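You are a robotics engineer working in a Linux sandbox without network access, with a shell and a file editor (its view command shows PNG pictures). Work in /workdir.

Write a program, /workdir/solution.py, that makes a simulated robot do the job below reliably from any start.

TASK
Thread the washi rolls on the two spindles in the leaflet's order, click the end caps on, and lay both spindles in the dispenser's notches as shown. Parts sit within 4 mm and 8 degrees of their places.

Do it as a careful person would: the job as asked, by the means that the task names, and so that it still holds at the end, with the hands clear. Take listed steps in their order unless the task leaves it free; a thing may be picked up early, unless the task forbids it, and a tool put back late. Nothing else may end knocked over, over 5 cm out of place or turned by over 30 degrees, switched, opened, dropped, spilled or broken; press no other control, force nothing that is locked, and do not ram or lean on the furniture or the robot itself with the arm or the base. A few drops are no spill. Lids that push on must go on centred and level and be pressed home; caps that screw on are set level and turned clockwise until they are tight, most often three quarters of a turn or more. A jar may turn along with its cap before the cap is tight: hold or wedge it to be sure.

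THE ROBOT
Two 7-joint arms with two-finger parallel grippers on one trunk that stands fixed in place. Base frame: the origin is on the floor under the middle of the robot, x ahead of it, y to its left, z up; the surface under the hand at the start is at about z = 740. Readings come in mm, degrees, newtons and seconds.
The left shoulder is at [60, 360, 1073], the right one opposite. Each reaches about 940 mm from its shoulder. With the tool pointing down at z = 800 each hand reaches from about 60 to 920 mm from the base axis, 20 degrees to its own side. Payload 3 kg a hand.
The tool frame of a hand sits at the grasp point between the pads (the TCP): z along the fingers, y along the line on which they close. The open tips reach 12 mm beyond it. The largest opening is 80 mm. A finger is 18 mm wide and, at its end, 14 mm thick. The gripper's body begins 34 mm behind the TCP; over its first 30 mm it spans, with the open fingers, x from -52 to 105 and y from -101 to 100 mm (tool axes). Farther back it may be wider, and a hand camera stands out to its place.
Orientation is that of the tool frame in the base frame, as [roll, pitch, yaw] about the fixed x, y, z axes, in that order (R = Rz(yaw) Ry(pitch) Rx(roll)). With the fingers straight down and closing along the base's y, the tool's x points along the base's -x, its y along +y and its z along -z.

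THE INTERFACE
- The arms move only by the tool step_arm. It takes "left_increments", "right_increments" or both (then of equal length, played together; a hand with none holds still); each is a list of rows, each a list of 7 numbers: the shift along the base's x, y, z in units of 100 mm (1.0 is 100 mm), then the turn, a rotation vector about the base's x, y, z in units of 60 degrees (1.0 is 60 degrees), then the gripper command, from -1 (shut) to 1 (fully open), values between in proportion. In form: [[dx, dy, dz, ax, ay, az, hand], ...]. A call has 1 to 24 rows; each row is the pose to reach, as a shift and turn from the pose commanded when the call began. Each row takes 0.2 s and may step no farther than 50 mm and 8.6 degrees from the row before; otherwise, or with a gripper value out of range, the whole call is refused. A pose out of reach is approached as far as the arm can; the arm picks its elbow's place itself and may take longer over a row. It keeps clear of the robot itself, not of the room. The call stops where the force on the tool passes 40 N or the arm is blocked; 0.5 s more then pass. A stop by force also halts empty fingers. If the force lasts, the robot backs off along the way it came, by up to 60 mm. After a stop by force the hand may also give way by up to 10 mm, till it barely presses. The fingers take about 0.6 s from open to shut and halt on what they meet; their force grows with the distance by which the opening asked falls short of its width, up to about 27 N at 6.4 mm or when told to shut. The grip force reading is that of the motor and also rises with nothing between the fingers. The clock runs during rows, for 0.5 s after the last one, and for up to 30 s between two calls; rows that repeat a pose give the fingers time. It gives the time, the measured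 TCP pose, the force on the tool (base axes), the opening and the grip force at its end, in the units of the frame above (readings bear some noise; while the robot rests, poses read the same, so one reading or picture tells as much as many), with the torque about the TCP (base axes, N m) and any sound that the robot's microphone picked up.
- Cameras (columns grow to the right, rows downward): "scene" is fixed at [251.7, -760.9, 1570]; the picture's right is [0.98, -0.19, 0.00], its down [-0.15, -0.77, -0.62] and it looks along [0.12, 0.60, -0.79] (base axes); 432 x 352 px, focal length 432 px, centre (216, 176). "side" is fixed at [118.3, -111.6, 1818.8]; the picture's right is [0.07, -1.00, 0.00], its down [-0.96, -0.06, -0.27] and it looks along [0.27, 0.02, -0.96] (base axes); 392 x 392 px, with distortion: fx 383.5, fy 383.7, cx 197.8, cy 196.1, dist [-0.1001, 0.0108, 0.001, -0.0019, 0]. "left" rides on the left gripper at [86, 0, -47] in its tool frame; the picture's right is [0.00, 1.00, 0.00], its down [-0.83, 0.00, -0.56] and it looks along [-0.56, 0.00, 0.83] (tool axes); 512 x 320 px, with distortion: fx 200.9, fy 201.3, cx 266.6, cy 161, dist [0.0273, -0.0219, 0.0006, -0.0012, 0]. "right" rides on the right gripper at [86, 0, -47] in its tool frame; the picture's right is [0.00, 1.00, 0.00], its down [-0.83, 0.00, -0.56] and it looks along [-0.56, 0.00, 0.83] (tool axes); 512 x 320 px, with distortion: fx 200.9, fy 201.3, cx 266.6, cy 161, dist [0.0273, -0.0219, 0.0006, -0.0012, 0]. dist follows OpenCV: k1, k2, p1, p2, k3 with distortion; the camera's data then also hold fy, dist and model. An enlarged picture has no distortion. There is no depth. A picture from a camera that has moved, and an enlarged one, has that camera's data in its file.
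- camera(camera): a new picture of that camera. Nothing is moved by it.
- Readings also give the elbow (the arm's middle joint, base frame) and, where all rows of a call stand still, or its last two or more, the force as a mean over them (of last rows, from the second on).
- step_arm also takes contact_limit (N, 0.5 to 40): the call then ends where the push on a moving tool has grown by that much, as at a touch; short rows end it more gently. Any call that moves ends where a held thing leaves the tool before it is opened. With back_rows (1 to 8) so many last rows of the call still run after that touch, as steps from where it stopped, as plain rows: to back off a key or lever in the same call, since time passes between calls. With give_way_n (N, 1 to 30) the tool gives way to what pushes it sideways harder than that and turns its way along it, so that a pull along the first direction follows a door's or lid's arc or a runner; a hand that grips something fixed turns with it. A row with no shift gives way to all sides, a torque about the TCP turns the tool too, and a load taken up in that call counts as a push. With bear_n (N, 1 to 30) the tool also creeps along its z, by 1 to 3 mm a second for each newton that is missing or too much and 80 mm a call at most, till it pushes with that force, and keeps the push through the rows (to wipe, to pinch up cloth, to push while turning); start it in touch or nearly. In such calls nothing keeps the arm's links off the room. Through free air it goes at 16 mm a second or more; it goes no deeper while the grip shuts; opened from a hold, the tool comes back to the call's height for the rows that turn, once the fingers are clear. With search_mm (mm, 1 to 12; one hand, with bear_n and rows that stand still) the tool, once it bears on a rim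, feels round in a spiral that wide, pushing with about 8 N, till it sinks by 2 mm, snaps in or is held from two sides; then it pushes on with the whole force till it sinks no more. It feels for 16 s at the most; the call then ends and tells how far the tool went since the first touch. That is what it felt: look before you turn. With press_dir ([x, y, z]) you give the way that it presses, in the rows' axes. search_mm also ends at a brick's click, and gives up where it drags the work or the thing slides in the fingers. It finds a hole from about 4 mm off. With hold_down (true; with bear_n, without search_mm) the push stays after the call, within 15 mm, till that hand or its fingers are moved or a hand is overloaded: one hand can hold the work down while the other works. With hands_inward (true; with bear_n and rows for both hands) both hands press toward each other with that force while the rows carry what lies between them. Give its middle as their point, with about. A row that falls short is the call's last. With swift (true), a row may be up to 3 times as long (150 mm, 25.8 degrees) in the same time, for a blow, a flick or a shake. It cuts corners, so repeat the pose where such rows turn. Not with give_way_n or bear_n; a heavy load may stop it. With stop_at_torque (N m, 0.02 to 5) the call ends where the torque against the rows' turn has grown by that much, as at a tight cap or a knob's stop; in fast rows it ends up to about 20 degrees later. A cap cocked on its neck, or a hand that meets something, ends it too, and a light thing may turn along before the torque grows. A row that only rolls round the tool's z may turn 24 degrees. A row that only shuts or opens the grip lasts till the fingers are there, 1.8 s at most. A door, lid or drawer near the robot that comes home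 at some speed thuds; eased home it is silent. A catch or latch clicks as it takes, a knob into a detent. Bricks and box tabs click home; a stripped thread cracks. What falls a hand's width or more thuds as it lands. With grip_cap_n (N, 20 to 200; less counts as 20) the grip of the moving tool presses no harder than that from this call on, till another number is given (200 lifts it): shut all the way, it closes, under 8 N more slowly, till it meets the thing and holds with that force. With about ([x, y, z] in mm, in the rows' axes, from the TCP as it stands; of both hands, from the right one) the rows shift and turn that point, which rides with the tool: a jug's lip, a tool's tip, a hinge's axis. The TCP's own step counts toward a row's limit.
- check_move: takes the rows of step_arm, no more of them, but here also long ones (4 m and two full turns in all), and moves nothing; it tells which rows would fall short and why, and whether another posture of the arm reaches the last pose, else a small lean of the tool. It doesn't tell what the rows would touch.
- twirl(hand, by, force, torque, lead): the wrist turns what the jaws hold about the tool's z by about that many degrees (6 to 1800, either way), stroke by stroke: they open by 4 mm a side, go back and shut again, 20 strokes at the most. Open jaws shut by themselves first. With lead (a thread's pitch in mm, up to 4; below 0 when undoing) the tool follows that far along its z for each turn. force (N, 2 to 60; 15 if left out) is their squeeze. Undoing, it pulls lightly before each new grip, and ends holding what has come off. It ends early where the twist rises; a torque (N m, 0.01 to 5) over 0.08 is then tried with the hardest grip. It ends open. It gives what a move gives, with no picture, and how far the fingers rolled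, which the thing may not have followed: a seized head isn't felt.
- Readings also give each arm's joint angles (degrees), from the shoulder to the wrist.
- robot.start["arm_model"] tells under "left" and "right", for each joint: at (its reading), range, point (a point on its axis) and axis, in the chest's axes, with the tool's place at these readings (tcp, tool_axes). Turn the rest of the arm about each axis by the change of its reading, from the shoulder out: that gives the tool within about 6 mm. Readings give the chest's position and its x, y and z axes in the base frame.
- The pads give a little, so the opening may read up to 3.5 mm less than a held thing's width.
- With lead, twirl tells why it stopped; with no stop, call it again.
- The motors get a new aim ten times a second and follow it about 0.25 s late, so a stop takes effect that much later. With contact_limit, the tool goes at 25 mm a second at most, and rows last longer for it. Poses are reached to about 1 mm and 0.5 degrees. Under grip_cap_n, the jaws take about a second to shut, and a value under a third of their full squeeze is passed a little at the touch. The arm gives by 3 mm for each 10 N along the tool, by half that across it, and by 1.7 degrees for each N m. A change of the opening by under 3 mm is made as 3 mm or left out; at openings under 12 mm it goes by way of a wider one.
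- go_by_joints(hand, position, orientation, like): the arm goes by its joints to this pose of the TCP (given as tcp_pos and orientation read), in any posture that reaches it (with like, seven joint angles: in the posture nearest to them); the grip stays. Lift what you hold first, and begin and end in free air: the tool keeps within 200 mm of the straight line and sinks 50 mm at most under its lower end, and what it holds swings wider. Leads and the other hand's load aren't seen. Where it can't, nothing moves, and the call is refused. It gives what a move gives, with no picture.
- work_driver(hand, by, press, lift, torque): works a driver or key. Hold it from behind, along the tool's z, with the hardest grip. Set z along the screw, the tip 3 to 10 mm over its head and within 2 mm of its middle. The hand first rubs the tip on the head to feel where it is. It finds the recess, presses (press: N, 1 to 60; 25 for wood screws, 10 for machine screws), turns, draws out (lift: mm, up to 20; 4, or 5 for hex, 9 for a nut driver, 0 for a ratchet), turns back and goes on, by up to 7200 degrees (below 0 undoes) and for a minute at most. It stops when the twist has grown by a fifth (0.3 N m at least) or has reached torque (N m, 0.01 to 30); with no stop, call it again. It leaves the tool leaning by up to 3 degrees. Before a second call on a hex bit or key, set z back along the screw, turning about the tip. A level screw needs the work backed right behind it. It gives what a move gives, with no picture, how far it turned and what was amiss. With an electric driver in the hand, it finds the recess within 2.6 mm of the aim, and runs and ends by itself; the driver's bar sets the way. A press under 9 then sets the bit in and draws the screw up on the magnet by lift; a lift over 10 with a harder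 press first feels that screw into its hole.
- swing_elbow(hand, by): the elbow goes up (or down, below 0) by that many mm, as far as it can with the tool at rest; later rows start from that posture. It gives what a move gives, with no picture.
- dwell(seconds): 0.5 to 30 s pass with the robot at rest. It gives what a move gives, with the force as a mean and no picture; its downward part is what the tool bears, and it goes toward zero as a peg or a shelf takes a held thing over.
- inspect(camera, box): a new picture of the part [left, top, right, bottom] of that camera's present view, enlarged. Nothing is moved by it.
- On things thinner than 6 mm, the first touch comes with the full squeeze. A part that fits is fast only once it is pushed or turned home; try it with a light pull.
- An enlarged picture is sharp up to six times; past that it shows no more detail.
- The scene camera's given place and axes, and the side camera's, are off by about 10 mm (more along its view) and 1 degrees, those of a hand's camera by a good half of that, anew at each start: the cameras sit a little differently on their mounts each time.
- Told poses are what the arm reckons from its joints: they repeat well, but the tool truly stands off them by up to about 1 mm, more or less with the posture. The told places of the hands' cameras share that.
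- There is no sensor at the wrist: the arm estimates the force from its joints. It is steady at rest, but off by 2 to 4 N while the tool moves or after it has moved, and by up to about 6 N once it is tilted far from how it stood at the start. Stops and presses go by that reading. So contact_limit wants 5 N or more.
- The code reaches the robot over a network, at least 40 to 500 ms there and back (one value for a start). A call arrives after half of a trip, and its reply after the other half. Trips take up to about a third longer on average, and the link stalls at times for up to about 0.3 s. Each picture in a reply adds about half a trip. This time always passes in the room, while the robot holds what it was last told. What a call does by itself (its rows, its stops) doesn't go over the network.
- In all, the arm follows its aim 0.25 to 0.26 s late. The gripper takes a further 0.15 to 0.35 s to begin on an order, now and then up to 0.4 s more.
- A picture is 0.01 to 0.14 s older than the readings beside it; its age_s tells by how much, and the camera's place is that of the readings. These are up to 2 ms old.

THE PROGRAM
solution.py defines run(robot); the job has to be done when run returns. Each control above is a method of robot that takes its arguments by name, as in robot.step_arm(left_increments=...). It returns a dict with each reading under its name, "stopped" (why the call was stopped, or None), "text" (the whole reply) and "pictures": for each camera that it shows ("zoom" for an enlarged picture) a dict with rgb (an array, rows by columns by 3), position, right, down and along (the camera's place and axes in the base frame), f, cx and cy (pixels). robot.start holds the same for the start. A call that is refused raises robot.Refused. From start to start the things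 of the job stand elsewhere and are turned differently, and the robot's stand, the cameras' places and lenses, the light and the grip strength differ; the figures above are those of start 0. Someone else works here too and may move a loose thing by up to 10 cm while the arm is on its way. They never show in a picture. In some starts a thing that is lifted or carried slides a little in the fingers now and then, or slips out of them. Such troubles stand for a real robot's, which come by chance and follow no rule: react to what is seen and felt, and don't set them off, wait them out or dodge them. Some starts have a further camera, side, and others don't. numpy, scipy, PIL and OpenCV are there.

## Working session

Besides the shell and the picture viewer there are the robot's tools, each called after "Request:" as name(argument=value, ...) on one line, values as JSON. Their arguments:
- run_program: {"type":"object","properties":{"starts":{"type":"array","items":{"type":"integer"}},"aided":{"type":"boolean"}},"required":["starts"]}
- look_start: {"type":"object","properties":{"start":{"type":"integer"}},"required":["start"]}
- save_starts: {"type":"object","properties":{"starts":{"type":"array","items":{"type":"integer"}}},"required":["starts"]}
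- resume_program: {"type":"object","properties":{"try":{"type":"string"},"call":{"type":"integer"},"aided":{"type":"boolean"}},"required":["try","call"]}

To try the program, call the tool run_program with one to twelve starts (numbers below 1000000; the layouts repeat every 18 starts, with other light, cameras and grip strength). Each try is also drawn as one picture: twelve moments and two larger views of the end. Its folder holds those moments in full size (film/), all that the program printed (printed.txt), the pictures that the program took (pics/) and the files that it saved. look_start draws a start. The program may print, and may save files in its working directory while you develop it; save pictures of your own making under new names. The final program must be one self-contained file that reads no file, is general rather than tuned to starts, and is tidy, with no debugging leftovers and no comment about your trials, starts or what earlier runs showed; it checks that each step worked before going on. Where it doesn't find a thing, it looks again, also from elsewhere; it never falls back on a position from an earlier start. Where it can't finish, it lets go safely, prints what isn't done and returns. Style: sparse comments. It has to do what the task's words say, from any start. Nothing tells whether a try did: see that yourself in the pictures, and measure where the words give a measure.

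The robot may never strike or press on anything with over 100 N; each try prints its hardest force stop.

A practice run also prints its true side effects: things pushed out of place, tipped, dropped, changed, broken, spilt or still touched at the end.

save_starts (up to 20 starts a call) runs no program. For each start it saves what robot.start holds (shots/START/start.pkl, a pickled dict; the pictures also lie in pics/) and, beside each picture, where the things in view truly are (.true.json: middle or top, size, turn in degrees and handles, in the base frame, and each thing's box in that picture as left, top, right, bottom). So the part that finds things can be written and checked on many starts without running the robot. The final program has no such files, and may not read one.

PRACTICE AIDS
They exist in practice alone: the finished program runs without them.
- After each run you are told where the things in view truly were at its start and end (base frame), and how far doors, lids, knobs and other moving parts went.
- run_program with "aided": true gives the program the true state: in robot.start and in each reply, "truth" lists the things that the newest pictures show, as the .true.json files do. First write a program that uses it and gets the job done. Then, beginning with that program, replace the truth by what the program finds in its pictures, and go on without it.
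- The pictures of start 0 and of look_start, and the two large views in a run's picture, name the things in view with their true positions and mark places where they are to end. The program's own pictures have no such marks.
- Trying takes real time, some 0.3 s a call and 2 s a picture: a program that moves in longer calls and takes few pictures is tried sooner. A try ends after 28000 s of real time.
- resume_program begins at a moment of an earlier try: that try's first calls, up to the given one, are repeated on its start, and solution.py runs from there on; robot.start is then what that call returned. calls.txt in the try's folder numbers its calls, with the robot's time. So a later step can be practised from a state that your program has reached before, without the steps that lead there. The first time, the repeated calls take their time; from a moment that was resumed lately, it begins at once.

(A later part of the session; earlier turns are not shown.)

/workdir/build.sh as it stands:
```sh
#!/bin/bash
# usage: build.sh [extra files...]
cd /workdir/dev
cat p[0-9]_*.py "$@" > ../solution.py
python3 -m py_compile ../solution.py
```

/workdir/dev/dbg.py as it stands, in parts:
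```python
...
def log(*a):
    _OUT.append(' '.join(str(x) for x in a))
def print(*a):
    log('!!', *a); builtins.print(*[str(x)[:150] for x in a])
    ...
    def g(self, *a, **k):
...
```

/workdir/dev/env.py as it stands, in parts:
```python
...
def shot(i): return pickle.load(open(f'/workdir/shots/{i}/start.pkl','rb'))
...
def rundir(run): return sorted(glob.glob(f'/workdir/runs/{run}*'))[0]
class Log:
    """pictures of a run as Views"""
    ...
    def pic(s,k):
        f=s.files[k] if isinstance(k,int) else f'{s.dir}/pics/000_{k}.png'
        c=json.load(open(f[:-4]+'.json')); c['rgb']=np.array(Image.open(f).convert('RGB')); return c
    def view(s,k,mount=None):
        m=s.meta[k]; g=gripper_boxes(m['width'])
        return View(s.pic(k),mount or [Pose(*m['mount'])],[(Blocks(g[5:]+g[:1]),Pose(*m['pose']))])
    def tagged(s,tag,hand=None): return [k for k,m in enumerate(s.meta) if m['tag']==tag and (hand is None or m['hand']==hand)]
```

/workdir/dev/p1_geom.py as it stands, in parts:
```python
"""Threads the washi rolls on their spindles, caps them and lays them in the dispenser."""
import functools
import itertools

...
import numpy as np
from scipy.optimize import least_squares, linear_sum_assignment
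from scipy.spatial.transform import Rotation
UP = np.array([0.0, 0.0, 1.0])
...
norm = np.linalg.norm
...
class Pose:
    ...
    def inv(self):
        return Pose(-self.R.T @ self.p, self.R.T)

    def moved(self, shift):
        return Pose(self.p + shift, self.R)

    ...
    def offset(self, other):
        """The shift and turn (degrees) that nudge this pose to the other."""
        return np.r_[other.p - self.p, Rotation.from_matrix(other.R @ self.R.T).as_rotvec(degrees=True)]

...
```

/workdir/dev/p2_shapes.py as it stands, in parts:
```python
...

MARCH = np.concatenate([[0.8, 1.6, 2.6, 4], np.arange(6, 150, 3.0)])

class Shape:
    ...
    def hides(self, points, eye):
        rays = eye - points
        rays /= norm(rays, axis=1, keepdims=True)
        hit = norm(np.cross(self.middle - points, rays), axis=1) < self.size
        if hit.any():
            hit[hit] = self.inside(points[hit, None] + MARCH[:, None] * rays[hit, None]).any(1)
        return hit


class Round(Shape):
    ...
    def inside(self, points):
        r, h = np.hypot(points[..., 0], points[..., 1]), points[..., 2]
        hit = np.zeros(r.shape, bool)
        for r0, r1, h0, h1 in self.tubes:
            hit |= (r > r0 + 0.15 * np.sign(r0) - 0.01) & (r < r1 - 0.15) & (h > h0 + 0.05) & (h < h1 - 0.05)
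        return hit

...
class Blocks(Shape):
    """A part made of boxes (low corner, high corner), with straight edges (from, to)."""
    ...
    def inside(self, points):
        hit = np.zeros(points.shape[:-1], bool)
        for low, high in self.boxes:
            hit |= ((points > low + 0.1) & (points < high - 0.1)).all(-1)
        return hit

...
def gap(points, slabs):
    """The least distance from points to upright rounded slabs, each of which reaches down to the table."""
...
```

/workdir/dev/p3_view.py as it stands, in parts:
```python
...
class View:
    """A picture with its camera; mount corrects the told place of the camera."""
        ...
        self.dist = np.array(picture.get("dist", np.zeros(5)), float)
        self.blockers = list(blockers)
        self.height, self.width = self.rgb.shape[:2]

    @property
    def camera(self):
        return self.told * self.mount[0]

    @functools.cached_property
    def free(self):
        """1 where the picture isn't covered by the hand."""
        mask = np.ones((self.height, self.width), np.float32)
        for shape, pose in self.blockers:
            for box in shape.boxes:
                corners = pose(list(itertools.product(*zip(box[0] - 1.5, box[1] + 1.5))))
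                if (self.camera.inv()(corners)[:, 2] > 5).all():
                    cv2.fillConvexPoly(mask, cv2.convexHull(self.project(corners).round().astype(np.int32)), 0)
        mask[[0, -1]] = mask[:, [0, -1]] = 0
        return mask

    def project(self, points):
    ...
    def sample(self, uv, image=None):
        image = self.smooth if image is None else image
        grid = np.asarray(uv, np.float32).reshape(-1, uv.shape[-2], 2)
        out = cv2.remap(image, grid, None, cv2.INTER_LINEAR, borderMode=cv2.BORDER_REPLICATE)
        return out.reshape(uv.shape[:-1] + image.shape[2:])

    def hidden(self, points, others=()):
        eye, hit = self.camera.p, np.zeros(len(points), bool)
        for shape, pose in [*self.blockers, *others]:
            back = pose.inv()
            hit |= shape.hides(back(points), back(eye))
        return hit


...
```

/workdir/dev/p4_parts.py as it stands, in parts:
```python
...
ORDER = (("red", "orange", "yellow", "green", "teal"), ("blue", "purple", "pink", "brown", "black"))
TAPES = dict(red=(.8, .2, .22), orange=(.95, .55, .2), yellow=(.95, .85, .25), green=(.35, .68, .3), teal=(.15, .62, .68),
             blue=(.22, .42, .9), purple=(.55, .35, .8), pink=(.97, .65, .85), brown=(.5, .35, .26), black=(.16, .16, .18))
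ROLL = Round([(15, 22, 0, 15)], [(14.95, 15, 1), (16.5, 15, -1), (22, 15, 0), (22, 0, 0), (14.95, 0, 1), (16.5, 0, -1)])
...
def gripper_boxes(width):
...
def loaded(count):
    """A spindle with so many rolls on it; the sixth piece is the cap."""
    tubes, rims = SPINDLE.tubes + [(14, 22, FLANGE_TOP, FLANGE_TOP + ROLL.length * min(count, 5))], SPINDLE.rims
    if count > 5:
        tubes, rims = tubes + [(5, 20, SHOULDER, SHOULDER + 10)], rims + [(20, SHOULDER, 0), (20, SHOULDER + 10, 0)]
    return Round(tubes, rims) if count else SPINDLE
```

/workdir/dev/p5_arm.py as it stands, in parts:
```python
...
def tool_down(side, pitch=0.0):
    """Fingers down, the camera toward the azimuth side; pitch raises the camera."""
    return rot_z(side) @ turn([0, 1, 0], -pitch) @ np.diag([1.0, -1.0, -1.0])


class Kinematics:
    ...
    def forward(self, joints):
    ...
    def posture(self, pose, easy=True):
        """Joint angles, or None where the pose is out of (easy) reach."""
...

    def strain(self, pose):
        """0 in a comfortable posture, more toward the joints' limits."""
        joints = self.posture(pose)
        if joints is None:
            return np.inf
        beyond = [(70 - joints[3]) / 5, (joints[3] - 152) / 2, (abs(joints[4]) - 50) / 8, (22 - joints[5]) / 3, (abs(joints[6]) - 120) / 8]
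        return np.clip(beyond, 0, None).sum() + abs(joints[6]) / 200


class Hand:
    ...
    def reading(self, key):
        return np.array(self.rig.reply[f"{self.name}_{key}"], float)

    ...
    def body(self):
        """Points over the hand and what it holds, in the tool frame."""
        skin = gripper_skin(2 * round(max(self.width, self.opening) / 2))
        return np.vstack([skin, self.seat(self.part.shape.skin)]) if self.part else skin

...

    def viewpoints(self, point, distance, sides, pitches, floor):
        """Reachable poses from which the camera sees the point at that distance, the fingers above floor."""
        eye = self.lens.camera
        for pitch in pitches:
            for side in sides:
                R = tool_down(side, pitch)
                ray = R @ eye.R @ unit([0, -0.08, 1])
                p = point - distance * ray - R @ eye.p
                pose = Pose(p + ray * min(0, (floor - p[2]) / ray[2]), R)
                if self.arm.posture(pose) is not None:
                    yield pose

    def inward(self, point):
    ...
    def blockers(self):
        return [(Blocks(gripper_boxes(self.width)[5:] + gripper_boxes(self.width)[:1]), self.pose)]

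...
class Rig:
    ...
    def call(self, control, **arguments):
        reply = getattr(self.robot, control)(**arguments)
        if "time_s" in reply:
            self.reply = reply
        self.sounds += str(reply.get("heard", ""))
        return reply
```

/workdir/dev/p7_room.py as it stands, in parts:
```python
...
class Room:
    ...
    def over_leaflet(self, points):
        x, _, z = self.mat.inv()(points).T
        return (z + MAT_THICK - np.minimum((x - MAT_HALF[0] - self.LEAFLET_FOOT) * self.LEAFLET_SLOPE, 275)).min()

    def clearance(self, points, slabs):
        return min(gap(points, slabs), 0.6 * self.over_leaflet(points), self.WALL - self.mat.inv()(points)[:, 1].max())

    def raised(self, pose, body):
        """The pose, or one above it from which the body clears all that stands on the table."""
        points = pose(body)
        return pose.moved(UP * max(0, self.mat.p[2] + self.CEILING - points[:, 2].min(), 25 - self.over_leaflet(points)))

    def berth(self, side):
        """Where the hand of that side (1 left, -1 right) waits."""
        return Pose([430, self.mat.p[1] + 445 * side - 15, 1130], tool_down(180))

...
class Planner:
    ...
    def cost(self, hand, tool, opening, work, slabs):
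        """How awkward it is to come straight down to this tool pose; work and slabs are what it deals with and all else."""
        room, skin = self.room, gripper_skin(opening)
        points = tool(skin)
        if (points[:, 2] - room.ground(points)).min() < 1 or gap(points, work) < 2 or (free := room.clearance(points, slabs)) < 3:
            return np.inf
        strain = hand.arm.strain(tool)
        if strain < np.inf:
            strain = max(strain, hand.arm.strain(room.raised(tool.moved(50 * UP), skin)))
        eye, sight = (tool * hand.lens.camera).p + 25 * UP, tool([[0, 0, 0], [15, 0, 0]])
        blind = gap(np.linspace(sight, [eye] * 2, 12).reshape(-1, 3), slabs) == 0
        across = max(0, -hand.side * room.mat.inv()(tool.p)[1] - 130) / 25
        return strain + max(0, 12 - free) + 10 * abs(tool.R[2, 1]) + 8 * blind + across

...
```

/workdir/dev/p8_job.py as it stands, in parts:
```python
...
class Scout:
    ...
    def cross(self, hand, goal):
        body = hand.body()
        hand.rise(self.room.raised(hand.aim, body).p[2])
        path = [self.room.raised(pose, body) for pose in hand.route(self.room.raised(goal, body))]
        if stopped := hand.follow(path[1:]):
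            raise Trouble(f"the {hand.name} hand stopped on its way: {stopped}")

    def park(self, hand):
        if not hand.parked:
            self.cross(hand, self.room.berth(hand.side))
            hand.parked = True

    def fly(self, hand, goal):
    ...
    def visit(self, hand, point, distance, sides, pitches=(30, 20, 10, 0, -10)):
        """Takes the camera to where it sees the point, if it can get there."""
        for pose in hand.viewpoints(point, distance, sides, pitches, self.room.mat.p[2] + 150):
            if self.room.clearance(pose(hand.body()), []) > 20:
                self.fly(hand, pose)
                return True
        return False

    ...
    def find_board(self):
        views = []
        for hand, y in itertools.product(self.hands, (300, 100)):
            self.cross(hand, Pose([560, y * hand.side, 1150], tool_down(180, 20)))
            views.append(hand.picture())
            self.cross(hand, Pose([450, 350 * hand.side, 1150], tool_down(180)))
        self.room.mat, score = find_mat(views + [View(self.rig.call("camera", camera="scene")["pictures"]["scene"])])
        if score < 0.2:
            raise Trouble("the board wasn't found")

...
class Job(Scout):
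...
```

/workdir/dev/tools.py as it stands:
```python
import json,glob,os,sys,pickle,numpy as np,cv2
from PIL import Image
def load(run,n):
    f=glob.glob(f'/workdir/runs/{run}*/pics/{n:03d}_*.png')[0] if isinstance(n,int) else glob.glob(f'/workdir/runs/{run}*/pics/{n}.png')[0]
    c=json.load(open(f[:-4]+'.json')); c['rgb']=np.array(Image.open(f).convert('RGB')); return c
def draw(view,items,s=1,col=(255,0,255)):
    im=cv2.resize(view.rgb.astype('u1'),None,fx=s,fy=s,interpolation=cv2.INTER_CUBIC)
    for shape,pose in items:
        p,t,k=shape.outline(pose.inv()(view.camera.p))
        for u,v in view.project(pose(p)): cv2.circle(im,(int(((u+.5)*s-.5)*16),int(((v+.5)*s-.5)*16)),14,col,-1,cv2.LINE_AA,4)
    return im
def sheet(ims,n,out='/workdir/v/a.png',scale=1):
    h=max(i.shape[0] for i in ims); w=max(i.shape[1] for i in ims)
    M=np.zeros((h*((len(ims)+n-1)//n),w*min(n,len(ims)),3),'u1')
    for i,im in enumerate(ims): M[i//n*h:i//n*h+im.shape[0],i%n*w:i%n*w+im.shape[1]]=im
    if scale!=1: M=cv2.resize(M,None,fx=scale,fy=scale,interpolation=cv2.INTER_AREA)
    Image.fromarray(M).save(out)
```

Request:
run_program(starts=[0])

```text
start 0: the program ran to its end; ended at 458 s after 367 calls; force stops 0; side effects: none; picture: runs/007_start0/film.png
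truly, at the start (base frame, mm): washi tape dispenser middle [513.0, -86.0, 790.0], turned 77.0 degrees; wooden spindle middle [471.0, 221.0, 807.0], turned -151.0 degrees; red washi roll middle [572.0, 28.0, 756.0], turned -89.0 degrees; orange washi roll middle [597.0, -285.0, 756.0], turned 57.0 degrees; yellow washi roll middle [592.0, 235.0, 756.0], turned -48.0 degrees; green washi roll middle [309.0, 263.0, 756.0], turned 110.0 degrees; teal washi roll middle [544.0, 131.0, 756.0], turned -161.0 degrees; wooden spindle middle [518.0, -402.0, 807.0], turned 41.0 degrees; blue washi roll middle [336.0, -131.0, 756.0], turned -47.0 degrees; purple washi roll middle [327.0, 160.0, 756.0], turned 95.0 degrees; pink washi roll middle [430.0, -441.0, 756.0], turned -152.0 degrees; brown washi roll middle [616.0, -356.0, 754.0], turned 19.0 degrees; black washi roll middle [520.0, -498.0, 756.0], turned 159.0 degrees; white end cap middle [382.0, 262.0, 754.0], turned -34.0 degrees; white end cap middle [316.0, -370.0, 754.0], turned -67.0 degrees; washi dispenser leaflet middle [758.0, -200.0, 873.0], turned -90.0 degrees
truly, at the end (base frame, mm): washi tape dispenser middle [511.0, -57.0, 790.0], turned 77.0 degrees; wooden spindle middle [409.0, 35.0, 807.0], turned -170.0 degrees; red washi roll middle [408.0, 35.0, 773.0], turned -9.0 degrees; orange washi roll middle [409.0, 35.0, 788.0], turned 137.0 degrees; yellow washi roll middle [408.0, 35.0, 803.0], turned -78.0 degrees; green washi roll middle [408.0, 35.0, 818.0], turned 90.0 degrees; teal washi roll middle [408.0, 35.0, 833.0], turned -171.0 degrees; wooden spindle middle [408.0, -195.0, 807.0], turned 82.0 degrees; blue washi roll middle [408.0, -195.0, 773.0], turned -67.0 degrees; purple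 washi roll middle [408.0, -194.0, 788.0], turned 75.0 degrees; pink washi roll middle [430.0, -441.0, 756.0], turned -152.0 degrees; brown washi roll middle [616.0, -356.0, 754.0], turned 19.0 degrees; black washi roll middle [520.0, -498.0, 756.0], turned 159.0 degrees; white end cap middle [409.0, 35.0, 848.0], turned -54.0 degrees; white end cap middle [316.0, -370.0, 754.0], turned -67.0 degrees; yellow stamped t-shirt middle [540.0, -783.0, 770.0], its own corners (two of the hem, then the upper outer ends) [[505.0, -772.0, 742.0], [514.0, -714.0, 742.0], [496.0, -751.0, 763.0], [574.0, -783.0, 741.0]], the middle of its top edge [573.0, -720.0, 742.0], 21% lying open
the left hand stopped on its way: stopped in row 9 (left hand): the arm was blocked (forearm on something outside); the commanded pose is now the meas
the left hand stopped on its way: stopped in row 3 (left hand): the arm was blocked; the commanded pose is now the measured one
the left hand stopped on its way: stopped in row 2 (left hand): the arm was blocked (forearm on something outside); the commanded pose is now the meas
review lost dispenser [511.3 -87.1 748.7] pic100
something has been moved
review lost brown roll [ 611.  -355.   746.7] pic141
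something has been moved
review lost brown roll [ 611.9 -355.3  746.5] pic144
something has been moved
review lost brown roll [ 611.9 -355.4  746.4] pic147
something has been moved
review lost brown roll [ 611.9 -355.4  746.1] pic150
something has been moved
review lost brown roll [ 612.1 -355.3  746.5] pic153
something has been moved
review lost brown roll [ 612.2 -355.2  746.5] pic156
something has been moved
Stopped: something has been moved. Not done: threading the pink roll; threading the brown roll; threading the black roll; the cap after the black roll
wall 433 cpu 37 pics 157
```

```bash
cd /workdir && L=runs/007_start0/log.txt; grep -n -B7 -A2 "blocked" $L | grep -v "fit " | cut -c1-190 | head -40; grep -n "calibrate" $L | grep "<"; grep "tape identify" $L | head -14 | cut -c1-150; grep "fit review" $L | cut -c1-150 | head -30
```

```text
222-   #142 l t172 [407.9, 35.4, 894.8] [180, 0, 140] Fz-1.5 w54.1 J[54, 5, -11, 142, 1, 32, 1]  
224-   #144 l t174 [407.9, 35.4, 894.7] [180, 0, 140] Fz-1.5 w63.9 J[54, 5, -11, 142, 1, 32, 1]  
225-> thread spindle orange roll
226-> stand spindle
227-  < move orange roll cost 0.4 right side 150 pitch 0 cpu0.1
228-> take orange roll
229:   #145 l t177 [447.0, 281.0, 1072.0] [-180, 0, 170] Fz-0.3 w63.9 J[31, -28, -18, 145, -9, 61, 10] stopped in row 9 (left hand): the arm was blocked (forearm on something outside); the c
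230:!! the left hand stopped on its way: stopped in row 9 (left hand): the arm was blocked (forearm on something outside); the commanded pose is now the measured one
231-   #146 l t178 [446.9, 280.8, 1072.2] [-180, 0, 170] Fz-0.2 w74.1 J[31, -28, -18, 145, -9, 61, 10]  
232-> thread spindle orange roll
233-> stand spindle
234-  < move orange roll cost 0.4 right side 150 pitch 0 cpu0.1
235-> take orange roll
236:   #147 l t179 [441.4, 311.6, 1096.4] [-180, 0, 174] Fz-0.6 w74.1 J[28, -32, -18, 144, -10, 65, 11] stopped in row 3 (left hand): the arm was blocked; the commanded pose is now the measu
237:!! the left hand stopped on its way: stopped in row 3 (left hand): the arm was blocked; the commanded pose is now the measured one
238-   #148 l t180 [441.5, 311.8, 1096.6] [-180, 0, 174] Fz-0.6 w80.0 J[28, -32, -18, 144, -10, 66, 11]  {'the left forearm leant on something, up to 8 N': ''}
239-> thread spindle orange roll
240-> stand spindle
241-  < move orange roll cost 0.4 right side 150 pitch 0 cpu0.0
242-> take orange roll
243:   #149 l t183 [438.4, 320.7, 1104.9] [180, 0, 176] Fz-1.3 w80.0 J[23, -32, -15, 144, -9, 67, 9] stopped in row 2 (left hand): the arm was blocked (forearm on something outside); the com
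244:!! the left hand stopped on its way: stopped in row 2 (left hand): the arm was blocked (forearm on something outside); the commanded pose is now the measured one
245-   #150 l t184 [438.3, 320.6, 1105.0] [180, 0, 176] Fz-1.0 w80.0 J[23, -32, -15, 144, -9, 67, 9]  {'hardest press of base, trunk or arm so far': '47 N'}
246-> thread spindle orange roll
34:  < calibrate [ 429.5 -440.2  749. ] [ -3.7   1.8 -11.8   0.1   0.3  -0. ] cpu2.6
67:  < calibrate [543.2 131.8 748.6] [-5.5  0.6  0.4  0.4  0.2 -0.1] cpu2.3
      tape identify yellow 0.07 orange 0.31 tape[157.1 130.2  38.2] core[159.7 151.4 134.9] at[591.2 235.7 749.1]
      tape identify red 0.22 brown 0.42 tape[169.   58.2  53.9] core[211.3 203.  191.8] at[570.5  28.8 748.9]
      tape identify blue 0.16 teal 0.50 tape[ 65.9 107.8 189.1] core[236.5 229.4 218.8] at[ 334.  -130.   748.7]
      tape identify orange 0.26 yellow 0.32 tape[234.7 146.8  68.2] core[244.8 233.5 219.1] at[ 594.6 -283.8  748.3]
      tape identify purple 0.09 pink 0.42 tape[110.3  77.2 147.8] core[201.  194.7 183.3] at[325.7 161.4 749.4]
      tape identify teal 0.10 blue 0.45 tape[ 30.2 102.3 101.7] core[182.  174.6 158.5] at[542.9 131.8 749. ]
      tape identify green 0.13 brown 0.56 tape[ 72.  119.   59.5] core[180.5 175.6 161.9] at[307.7 264.7 749.3]
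      tape identify brown 0.03 orange 0.56 tape[118.8  79.3  53.5] core[224.1 215.  201.6] at[ 611.  -355.   746.7]
      tape identify pink 0.08 purple 0.50 tape[217.9 155.  174.9] core[222.  212.5 201.8] at[ 427.8 -439.9  748.7]
      tape identify black 0.24 brown 0.47 tape[62.4 63.8 64.2] core[244.2 241.1 223.2] at[ 519.7 -496.7  748.3]
      tape identify brown 0.13 orange 0.50 tape[95.7 61.1 34. ] core[191.3 185.2 162.2] at[ 611.9 -355.3  746.5]
      tape identify brown 0.14 orange 0.50 tape[87.7 55.7 30.5] core[176.6 171.5 150. ] at[ 611.9 -355.4  746.4]
      tape identify brown 0.13 orange 0.50 tape[95.3 61.7 34. ] core[190.3 185.  161.9] at[ 611.9 -355.4  746.1]
      tape identify brown 0.13 orange 0.51 tape[92.7 59.6 33. ] core[188.1 182.7 160.1] at[ 612.1 -355.3  746.5]
      fit review pic100 DISPENSER [510.7 -87.  748.7] ax[ 0.2 -0.2 57.3] d[-0.6  0.2 -0. ] s=0.11
      fit review pic141 ROLL [ 610.9 -355.4  746.6] ax[19.2 -0.1 54. ] d[-0.1 -0.4 -0.1] s=0.10
      fit review pic144 ROLL [ 612.  -355.9  746.5] ax[19.3  0.4 53.9] d[ 0.2 -0.5  0. ] s=0.10
      fit review pic147 ROLL [ 612.  -356.   746.3] ax[19.3  0.3 53.9] d[ 0.1 -0.6 -0. ] s=0.10
      fit review pic150 ROLL [ 611.8 -355.7  746.1] ax[19.1  0.3 54. ] d[-0.1 -0.3 -0.1] s=0.11
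      fit review pic153 ROLL [ 612.1 -355.6  746.4] ax[19.1  0.3 54. ] d[ 0.  -0.3 -0. ] s=0.10
      fit review pic156 ROLL [ 612.4 -355.7  746.5] ax[19.3  0.2 54. ] d[ 0.1 -0.5 -0. ] s=0.09
```

View /workdir/runs/007_start0/film.png

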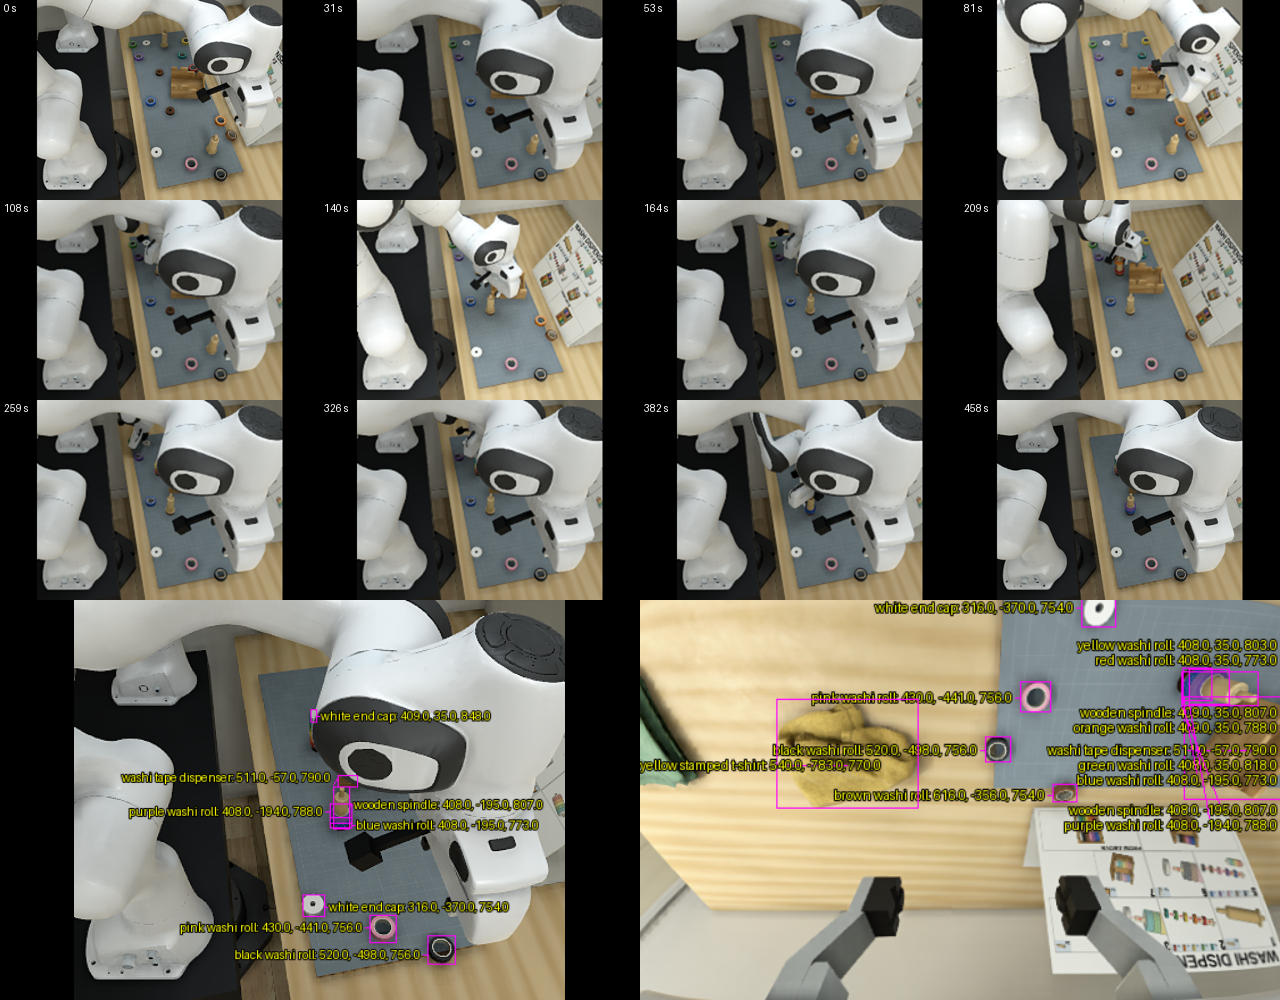

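```bash
cd /workdir && cat > dev/t_elb.py <<'EOF'
exec(open('/workdir/dev/env.py').read())
import re
class R: pass
r=R(); r.start=shot(0); job=Job(r); H=job.hands[0]
print(r.start['left_elbow'],H.arm.forward(np.array(r.start['left_joint angles']))[1].round())
for l in open(rundir(sys.argv[1])+'/log.txt'):
    m=re.match(r'\s+#(\d+) l t\d+ (\[.*?\]) (\[.*?\]).*J(\[.*?\])(.*)',l)
    if m:
        J=np.array(eval(m[4]),float); e=H.arm.forward(J)[1][3]
        if e[1]>368: print(m[1],m[2],m[3],m[4],e.round(),m[5][:50])
L=Log(sys.argv[1])
ims=[]
for k in (141,100):
    v=L.view(k); ims.append(draw(v,[(globals()[f[0]],Pose(f[1],f[2])) for f in L.meta[k]['fits'] if f[0] in globals()],1.5))
sheet(ims,2)
EOF
python3 dev/t_elb.py 007
```

```text
[110.0, 335.9, 1394.9] [[  60.  360. 1073.]
 [  60.  360. 1073.]
 [  35.  368. 1388.]
 [ 110.  336. 1395.]
 [ 454.  190. 1274.]
 [ 454.  190. 1274.]
 [ 535.  155. 1167.]]
1 [430.0, 356.5, 1129.2] [-180, 0, 180] [8, -34, -7, 142, -4, 71, 4] [ -47.  385. 1381.]   
65 [430.0, 351.5, 1129.6] [-180, 0, 180] [13, -34, -10, 142, -5, 71, 6] [ -44.  399. 1380.]   
97 [429.6, 351.6, 1129.8] [-180, 0, 180] [14, -34, -11, 142, -6, 72, 7] [ -43.  402. 1380.]   
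145 [447.0, 281.0, 1072.0] [-180, 0, 170] [31, -28, -18, 145, -9, 61, 10] [   5.  423. 1389.]  stopped in row 9 (left hand): the arm was blocked
146 [446.9, 280.8, 1072.2] [-180, 0, 170] [31, -28, -18, 145, -9, 61, 10] [   5.  423. 1389.]   
147 [441.4, 311.6, 1096.4] [-180, 0, 174] [28, -32, -18, 144, -10, 65, 11] [ -17.  430. 1382.]  stopped in row 3 (left hand): the arm was blocked
148 [441.5, 311.8, 1096.6] [-180, 0, 174] [28, -32, -18, 144, -10, 66, 11] [ -17.  430. 1382.]   {'the left forearm leant on something, up to 8 N
149 [438.4, 320.7, 1104.9] [180, 0, 176] [23, -32, -15, 144, -9, 67, 9] [ -24.  419. 1383.]  stopped in row 2 (left hand): the arm was blocked
150 [438.3, 320.6, 1105.0] [180, 0, 176] [23, -32, -15, 144, -9, 67, 9] [ -24.  419. 1383.]   {'hardest press of base, trunk or arm so far': '
151 [430.4, 351.2, 1130.2] [180, 0, 180] [20, -35, -16, 142, -9, 72, 10] [ -42.  421. 1377.]   {'hardest press of base, trunk or arm so far': '
199 [309.3, 263.7, 898.7] [-180, -30, 160] [33, -12, -13, 158, -2, 63, 2] [  81.  369. 1399.]   {'hardest press of base, trunk or arm so far': '
225 [429.4, 350.9, 1130.0] [-180, 0, -180] [20, -35, -16, 142, -9, 72, 10] [ -42.  421. 1377.]   {'hardest press of base, trunk or arm so far': '
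231 [430.0, 350.6, 1129.6] [-180, 0, 180] [21, -35, -16, 142, -10, 72, 10] [ -41.  423. 1377.]   {'hardest press of base, trunk or arm so far': '
333 [430.2, 351.4, 1129.6] [180, 0, -180] [21, -35, -16, 142, -10, 72, 10] [ -41.  423. 1377.]   {'hardest press of base, trunk or arm so far': '
```

View /workdir/v/a.png

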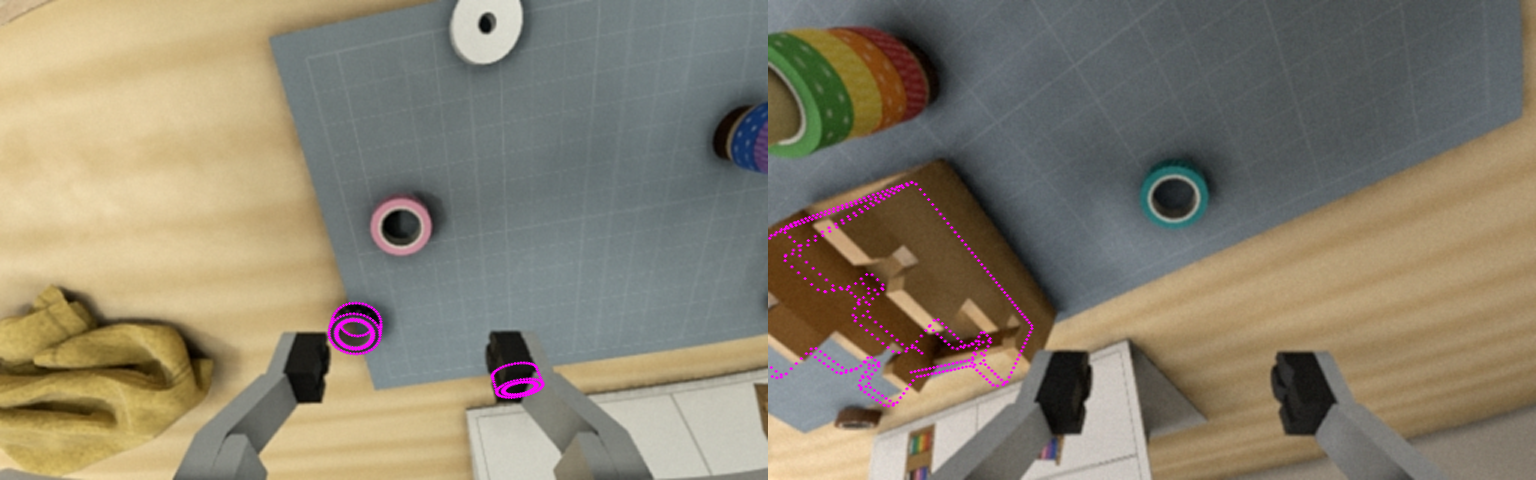

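```bash
cd /workdir && python3 - <<'EOF'
p='dev/p2_shapes.py'; s=open(p).read()
s=s.replace('''        hit = norm(np.cross(self.middle - points, rays), axis=1) < self.size
        if hit.any():
            hit[hit] = self.inside(points[hit, None] + MARCH[:, None] * rays[hit, None]).any(1)
''','''        first = (((self.middle - points) * rays).sum(1) - self.size).clip(0)
        hit = (norm(np.cross(self.middle - points, rays), axis=1) < self.size) & (first < norm(eye - points, axis=1))
        if hit.any():
            steps = first[hit, None] + MARCH[MARCH < 2 * self.size]
            hit[hit] = self.inside(points[hit, None] + steps[..., None] * rays[hit, None]).any(1)
''').replace("np.arange(6, 150, 3.0)","np.arange(6, 220, 3.0)")
open(p,'w').write(s)

p='dev/p3_view.py'; s=open(p).read()
s=s.replace('''        eye, hit = self.camera.p, np.zeros(len(points), bool)
        for shape, pose in [*self.blockers, *others]:
''','''        if not len(points):
            return np.zeros(0, bool)
        eye, hit = self.camera.p, self.sample(self.project(points), self.free) < 0.99
        for shape, pose in others:
''')
s=s.replace('''        for shape, pose in self.blockers:
            for box in shape.boxes:
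                corners = pose(list(itertools.product(*zip(box[0] - 1.5, box[1] + 1.5))))
                if (self.camera.inv()(corners)[:, 2] > 5).all():
                    cv2.fillConvexPoly(mask, cv2.convexHull(self.project(corners).round().astype(np.int32)), 0)
''','''        for corners in self.blockers:
            cv2.fillConvexPoly(mask, cv2.convexHull(self.project(corners).round().astype(np.int32)), 0)
''')
open(p,'w').write(s)

p='dev/p4_parts.py'; s=open(p).read()
s=s.replace('''@functools.cache
def gripper_skin(width):''','''def finger_corners(width):
    """Corners of convex pieces that cover the fingers in the hand's pictures."""
    pieces = (((11, 0, 17, 13.5), (11, 0, 17, -8)), ((11, 7, 18, -6), (13, 16, 34, -33)))
    return [[(a * x, s * (width / 2 + y), z) for x, *ys, z in piece for y in ys for a in (-1, 1)] for piece in pieces for s in (-1, 1)]


@functools.cache
def gripper_skin(width):''')
s=s.replace("red=(.8, .2, .22), orange=(.95, .55, .2), yellow=(.95, .85, .25), green=(.35, .68, .3)","red=(.78, .24, .24), orange=(.96, .6, .25), yellow=(.97, .86, .28), green=(.38, .68, .34)")
s=s.replace("teal=(.15, .62, .68)","teal=(.16, .6, .65)").replace("blue=(.22, .42, .9), purple=(.55, .35, .8), pink=(.97, .65, .85), brown=(.5, .35, .26), black=(.16, .16, .18)","blue=(.24, .44, .86), purple=(.55, .38, .8), pink=(.97, .69, .85), brown=(.51, .35, .24), black=(.2, .2, .23)")
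open(p,'w').write(s)

p='dev/p5_arm.py'; s=open(p).read()
s=s.replace("return [(Blocks(gripper_boxes(self.width)[5:] + gripper_boxes(self.width)[:1]), self.pose)]","return self.pose(finger_corners(self.width))")
s=s.replace('''    def strain(self, pose):
        """0 in a comfortable posture, more toward the joints' limits."""
        joints = self.posture(pose)
        if joints is None:
            return np.inf
''','''    def strain(self, pose, room):
        """0 in a comfortable posture, more toward the joints' limits; inf out of reach or with the elbow near the wall."""
        joints = self.posture(pose)
        if joints is None or room.to_wall(self.forward(joints)[1][3:4]) < 110 + max(0, -joints[1]):
            return np.inf
''')
s=s.replace('''    def viewpoints(self, point, distance, sides, pitches, floor):
        """Reachable poses from which''','''    def straighten(self):
        """Takes out the sideways lean that the elbow gathers over many moves."""
        if abs(self.reading("joint angles")[2]) > 10 and (like := self.arm.posture(self.pose)) is not None:
            position, orientation = (self.reading(key).tolist() for key in ("tcp_pos", "orientation"))
            with contextlib.suppress(self.rig.robot.Refused):
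                self.rig.call("go_by_joints", hand=self.name, position=position, orientation=orientation, like=like.tolist())
            self.aim, self.trust = self.pose, 1

    def viewpoints(self, point, distance, sides, pitches, floor):
        """Poses from which''')
s=s.replace('''                pose = Pose(p + ray * min(0, (floor - p[2]) / ray[2]), R)
                if self.arm.posture(pose) is not None:
                    yield pose
''','''                yield Pose(p + ray * min(0, (floor - p[2]) / ray[2]), R)
''')
open(p,'w').write(s)

p='dev/p1_geom.py'; s=open(p).read()
s=s.replace("import functools\n","import contextlib\nimport functools\n").replace("from scipy.optimize import least_squares, linear_sum_assignment","from scipy.optimize import least_squares")
open(p,'w').write(s)

p='dev/p7_room.py'; s=open(p).read()
s=s.replace('''    def clearance(self, points, slabs):
        return min(gap(points, slabs), 0.6 * self.over_leaflet(points), self.WALL - self.mat.inv()(points)[:, 1].max())
''','''    def to_wall(self, points):
        return self.WALL - self.mat.inv()(points)[:, 1].max()

    def clearance(self, points, slabs):
        return min(gap(points, slabs), 0.6 * self.over_leaflet(points), self.to_wall(points))
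''')
s=s.replace("hand.arm.strain(tool)","hand.arm.strain(tool, room)").replace("hand.arm.strain(room.raised(tool.moved(50 * UP), skin))","hand.arm.strain(room.raised(tool.moved(50 * UP), skin), room)")
s=s.replace("return Pose([430, self.mat.p[1] + 445 * side - 15, 1130], tool_down(180))","return Pose([560, self.mat.p[1] + 440 * side - 25, 1060], tool_down(180))")
open(p,'w').write(s)

p='dev/p8_job.py'; s=open(p).read()
s=s.replace('''            self.cross(hand, self.room.berth(hand.side))
''','''            self.cross(hand, self.room.berth(hand.side))
            hand.straighten()
''')
s=s.replace('''            if self.room.clearance(pose(hand.body()), []) > 20:
''','''            if self.room.clearance(pose(hand.body()), []) > 20 and hand.arm.strain(pose, self.room) < 8:
''')
s=s.replace("Pose([450, 350 * hand.side, 1150], tool_down(180))","Pose([560, 330 * hand.side, 1100], tool_down(180))").replace("Pose([560, y * hand.side, 1150], tool_down(180, 20))","Pose([560, y * hand.side, 1100], tool_down(180, 20))")
open(p,'w').write(s)

p='dev/env.py'; s=open(p).read()
s=s.replace("[(Blocks(g[5:]+g[:1]),Pose(*m['pose']))]","Pose(*m['pose'])(finger_corners(m['width']))")
s+='''
def shape_of(n): return loaded(int(n[1])) if n[0]=='L' and n[1].isdigit() else globals()[n]
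def show(run,ks,n=3,s=1,last=1):
    L=Log(run); ims=[]
    for k in ks:
        fits=L.meta[k]['fits']; fits=sorted(fits,key=lambda f:-f[3])[:last] if last else []
        im=draw(L.view(k),[(shape_of(f[0]),Pose(f[1],f[2])) for f in fits],s)
        cv2.putText(im,f"{k} {L.meta[k]['tag']} "+' '.join(f'{f[0]}:{f[3]:.2f}' for f in fits),(4,14),0,.5,(255,255,0),1); ims.append(im)
    sheet(ims,n)
'''
open(p,'w').write(s)
EOF
cat > dev/t_mask.py <<'EOF'
exec(open('/workdir/dev/env.py').read())
L=Log('007'); ims=[]
ks=[141,100]+[k for k in L.tagged('measure_load')][:9:4]+L.tagged('confirm')[1:2]
for k in ks:
    v=L.view(k); im=v.rgb.copy(); im[v.free<.5]=im[v.free<.5]*.6+[100,0,0]; ims.append(im.clip(0,255).astype('u1'))
sheet(ims,3)
EOF
python3 dev/t_mask.py; ./build.sh dbg.py; grep -E "fit (measure|confirm)" runs/007_start0/log.txt | awk '{print $2,$4,$NF}' | sed 's/s=//' | awk '{k=$1" "$2; n[k]++; s[k]+=$3; if(!(k in m)||$3<m[k])m[k]=$3} END{for(k in n)print k,n[k],s[k]/n[k],m[k]}'; grep -A32 "> cap" runs/007_start0/log.txt | tail -22 | cut -c1-170
```

```text
measure L1 4 0.6725 0.61
measure_load CAP 3 0.763333 0.75
measure L2 2 0.635 0.62
confirm SPINDLE 2 0.715 0.63
measure L3 2 0.59 0.55
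confirm ROLL 7 0.787143 0.71
measure SOCKET 4 0.6225 0.51
measure L4 2 0.605 0.59
measure L5 2 0.555 0.54
measure CAP 2 0.9 0.87
measure SPINDLE 8 0.63875 0.54
measure L6 1 0.57 0.57
confirm CAP 1 0.72 0.72
measure ROLL 14 0.822857 0.69
measure_load ROLL 21 0.75 0.66
measure_load SPINDLE 6 0.68 0.58
   #266 l t341 [382.7, 262.4, 899.2] [180, -21, 160] Fz0.2 w38.9 J[33, -7, -16, 152, -3, 54, 0]  {'hardest press of base, trunk or arm so far': '47 N'}
   #267 l t343 [408.2, 33.7, 899.5] [180, -21, 140] Fz0.1 w38.9 J[48, 13, -6, 125, 2, 61, 0]  {'hardest press of base, trunk or arm so far': '47 N'}
      fit measure_load pic116 CAP [407.   32.9 882.9] ax[ 0.5 -0.3 57.3] d[-0.2 -1.5 -0.2] s=0.77
      fit measure pic117 L5 [407.1  35.4 749.6] ax[ 0.3 -0.2 57.3] d[0.4 0.1 0.2] s=0.57
   #270 l t345 [408.8, 36.0, 885.9] [180, -20, 140] Fz1.7 w38.9 J[48, 14, -5, 126, 2, 59, 0]  {'hardest press of base, trunk or arm so far': '47 N'}
      fit measure_load pic118 CAP [407.5  36.2 869.7] ax[-0.1 -0.4 57.3] d[-0.2  1.   0.4] s=0.77
      fit measure pic119 L5 [407.   35.6 749.6] ax[ 0.2 -0.3 57.3] d[-0.1  0.2  0.1] s=0.54
   #273 l t346 [408.4, 35.0, 886.4] [180, -20, 140] Fz1.5 w38.9 J[48, 14, -5, 126, 2, 59, 0]  {'hardest press of base, trunk or arm so far': '47 N'}
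   #274 l t348 [408.9, 34.3, 860.9] [180, -20, 140] Fz3.7 w38.9 J[48, 17, -5, 126, 2, 56, 0] stopped in row 7 (left hand): the force on the tool changed by as much as was
      fit measure_load pic120 CAP [407.5  34.6 844.2] ax[ 0.1 -0.5 57.3] d[-0.1  0.1 -0.5] s=0.75
> release left
   #276 l t350 [408.9, 34.3, 860.9] [180, -20, 140] Fz2.7 w49.9 J[48, 17, -5, 126, 2, 56, 0]  {'hardest press of base, trunk or arm so far': '47 N'}
   #277 l t350 [408.6, 35.3, 880.6] [180, -20, 140] Fz-1.6 w49.9 J[48, 15, -5, 126, 2, 58, 0]  {'hardest press of base, trunk or arm so far': '47 N'}
   #278 l t351 [408.5, 34.8, 896.7] [-180, -21, 140] Fz-0.1 w49.9 J[48, 13, -5, 125, 2, 61, 0]  {'hardest press of base, trunk or arm so far': '47 N'}
      fit confirm pic121 CAP [407.7  34.7 845.1] ax[ 0.1 -0.4 57.3] d[ 0.4 -0.5  1.4] s=0.72
   #280 l t353 [407.2, 34.6, 895.2] [180, 0, 140] Fz-0.7 w15.9 J[48, 5, -5, 141, 0, 33, 2]  {'hardest press of base, trunk or arm so far': '47 N'}
      fit measure pic122 L6 [407.3  35.3 750.7] ax[ 0.1 -0.2 57.3] d[ 0.2 -0.3  1. ] s=0.57
   #282 l t354 [407.5, 35.0, 873.3] [-180, 0, 140] Fz0.4 w15.9 J[48, 8, -4, 142, 1, 29, 2]  {'hardest press of base, trunk or arm so far': '47 N'}
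   #283 l t357 [408.0, 34.5, 865.8] [-180, 0, 140] Fz2.1 w15.9 J[47, 9, -4, 142, 1, 28, 1] stopped in row 11 (left hand): the force on the tool changed by as much as was 
   #284 l t358 [407.6, 36.2, 872.7] [-180, 0, 140] Fz-2.4 w15.9 J[47, 8, -4, 142, 1, 29, 1]  {'hardest press of base, trunk or arm so far': '47 N'}
   #285 l t359 [407.6, 36.2, 872.8] [-180, 0, 140] Fz-2.3 w26.0 J[47, 8, -4, 142, 1, 29, 1]  {'hardest press of base, trunk or arm so far': '47 N'}
   #286 l t360 [407.5, 36.5, 894.6] [-180, 0, 140] Fz-1.4 w26.0 J[47, 5, -4, 142, 0, 32, 2]  {'hardest press of base, trunk or arm so far': '47 N'}
```

View /workdir/v/a.png

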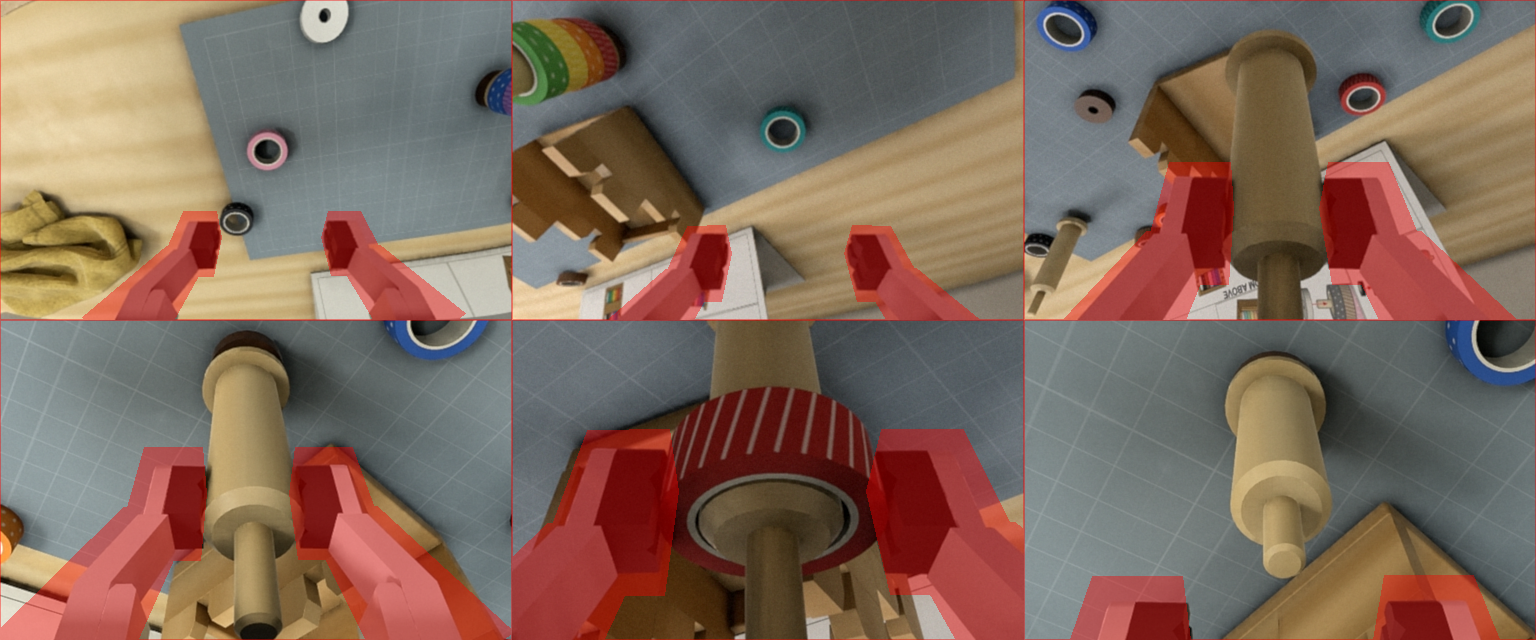

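```bash
cd /workdir && cat > dev/t_settle.py <<'EOF'
exec(open('/workdir/dev/env.py').read())
class R: pass
r=R(); r.start=shot(0); job=Job(r); H={h.name:h for h in job.hands}
L=Log('007'); D=[]
for k,m in enumerate(L.meta):
    v=View(L.pic(k)); d=Pose(*m['pose']).offset(v.told*H[m['hand']].lens.told.inv()); D.append(d)
    if 113<k<124: print(k,m['tag'],d)
D=np.array(D); print(D.std(0),abs(D).max(0))
c=L.pic(116); del c['rgb']; print(c)
EOF
python3 dev/t_settle.py; grep -o "'heard[^,}]*" runs/007_start0/log.txt; grep "#283" runs/007_start0/log.txt
```

```text
114 measure [-0.44 -0.21 -0.2   0.31  0.14 -0.05]
115 measure [-0.09 -0.32 -0.48 -0.    0.   -0.02]
116 measure_load [-0.64 -1.45 -0.62 -0.08  0.11  0.05]
117 measure [-0.68 -0.81 -0.5  -0.08  0.08  0.08]
118 measure_load [-0.84 -0.44 -0.23 -0.05  0.02  0.06]
119 measure [-0.85 -0.43 -0.14 -0.05  0.03  0.08]
120 measure_load [-0.84 -0.46 -0.87  0.06 -0.02 -0.04]
121 confirm [-0.63 -0.42  0.03 -0.02 -0.01  0.07]
122 measure [-0.91 -0.27  0.04  0.    0.04 -0.05]
123 review [-0.53 -0.75 -0.41 -0.05  0.04  0.  ]
[0.57 0.5  0.36 0.11 0.07 0.06] [2.55 1.45 1.23 0.41 0.18 0.18]
{'position': [358.5, 74.4, 973.5], 'right': [0.6451, 0.7641, 0.0006], 'down': [0.7427, -0.6272, 0.2347], 'along': [0.1797, -0.1509, -0.9721], 'f': 462.7, 'cx': 235.0, 'cy': -41.1, 'age_s': 0.096}
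'heard': 'snap'
   #283 l t357 [408.0, 34.5, 865.8] [-180, 0, 140] Fz2.1 w15.9 J[47, 9, -4, 142, 1, 28, 1] stopped in row 11 (left hand): the force on the tool changed by as much as was asked; the commanded pose now lies on the row's lin {'heard': 'snap', 'hardest press of base, trunk or arm so far': '47 N'}
```

```bash
cd /workdir && cat > dev/t_settle.py <<'EOF'
exec(open('/workdir/dev/env.py').read())
class R: pass
r=R(); r.start=shot(0); job=Job(r); H={h.name:h for h in job.hands}
L=Log('007')
for h in H:
    print(h,'start shot',H[h].lens.told.p)
    D=[];W=[]
    for k,m in enumerate(L.meta):
        if m['hand']==h and k and L.meta[k-1]['n']==m['n']-1:
            v=View(L.pic(k)); P=Pose(*m['pose']); D.append((P.inv()*v.told).p); W.append(v.told.p-P([86,0,-47]))
    print(len(D),np.mean(D,0),np.std(D,0),np.mean(W,0),np.std(W,0))
print([ (Job.__new__(Job),)[0] and None for i in range(0)])
for i in range(6):
    r.start=shot(i); print([h.lens.told.p for h in Rig(r).hands])
EOF
python3 dev/t_settle.py
```

```text
left start shot [ 86.82   0.5  -47.05]
43 [ 86.76   0.25 -46.55] [0.34 0.82 0.27] [-0.92  0.65 -0.19] [0.28 0.51 0.25]
right start shot [ 86.5    0.55 -48.  ]
17 [ 86.33   0.22 -47.88] [0.35 0.49 0.41] [-0.24  0.1   0.95] [0.49 0.39 0.32]
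[]
[array([ 86.82,   0.5 , -47.05]), array([ 86.5 ,   0.55, -48.  ])]
[array([ 86.8,   0.8, -46.8]), array([ 86.28,   0.45, -47.85])]
[array([ 84.9,   0.6, -47. ]), array([ 85.6,   0.5, -47.8])]
[array([ 84.7,   0.6, -47.2]), array([ 85.4 ,   0.35, -47.9 ])]
[array([ 85.18,   1.2 , -47.05]), array([ 85.88,   0.63, -47.95])]
[array([ 86.48,  -0.5 , -47.25]), array([ 86.32,  -0.15, -47.85])]
```

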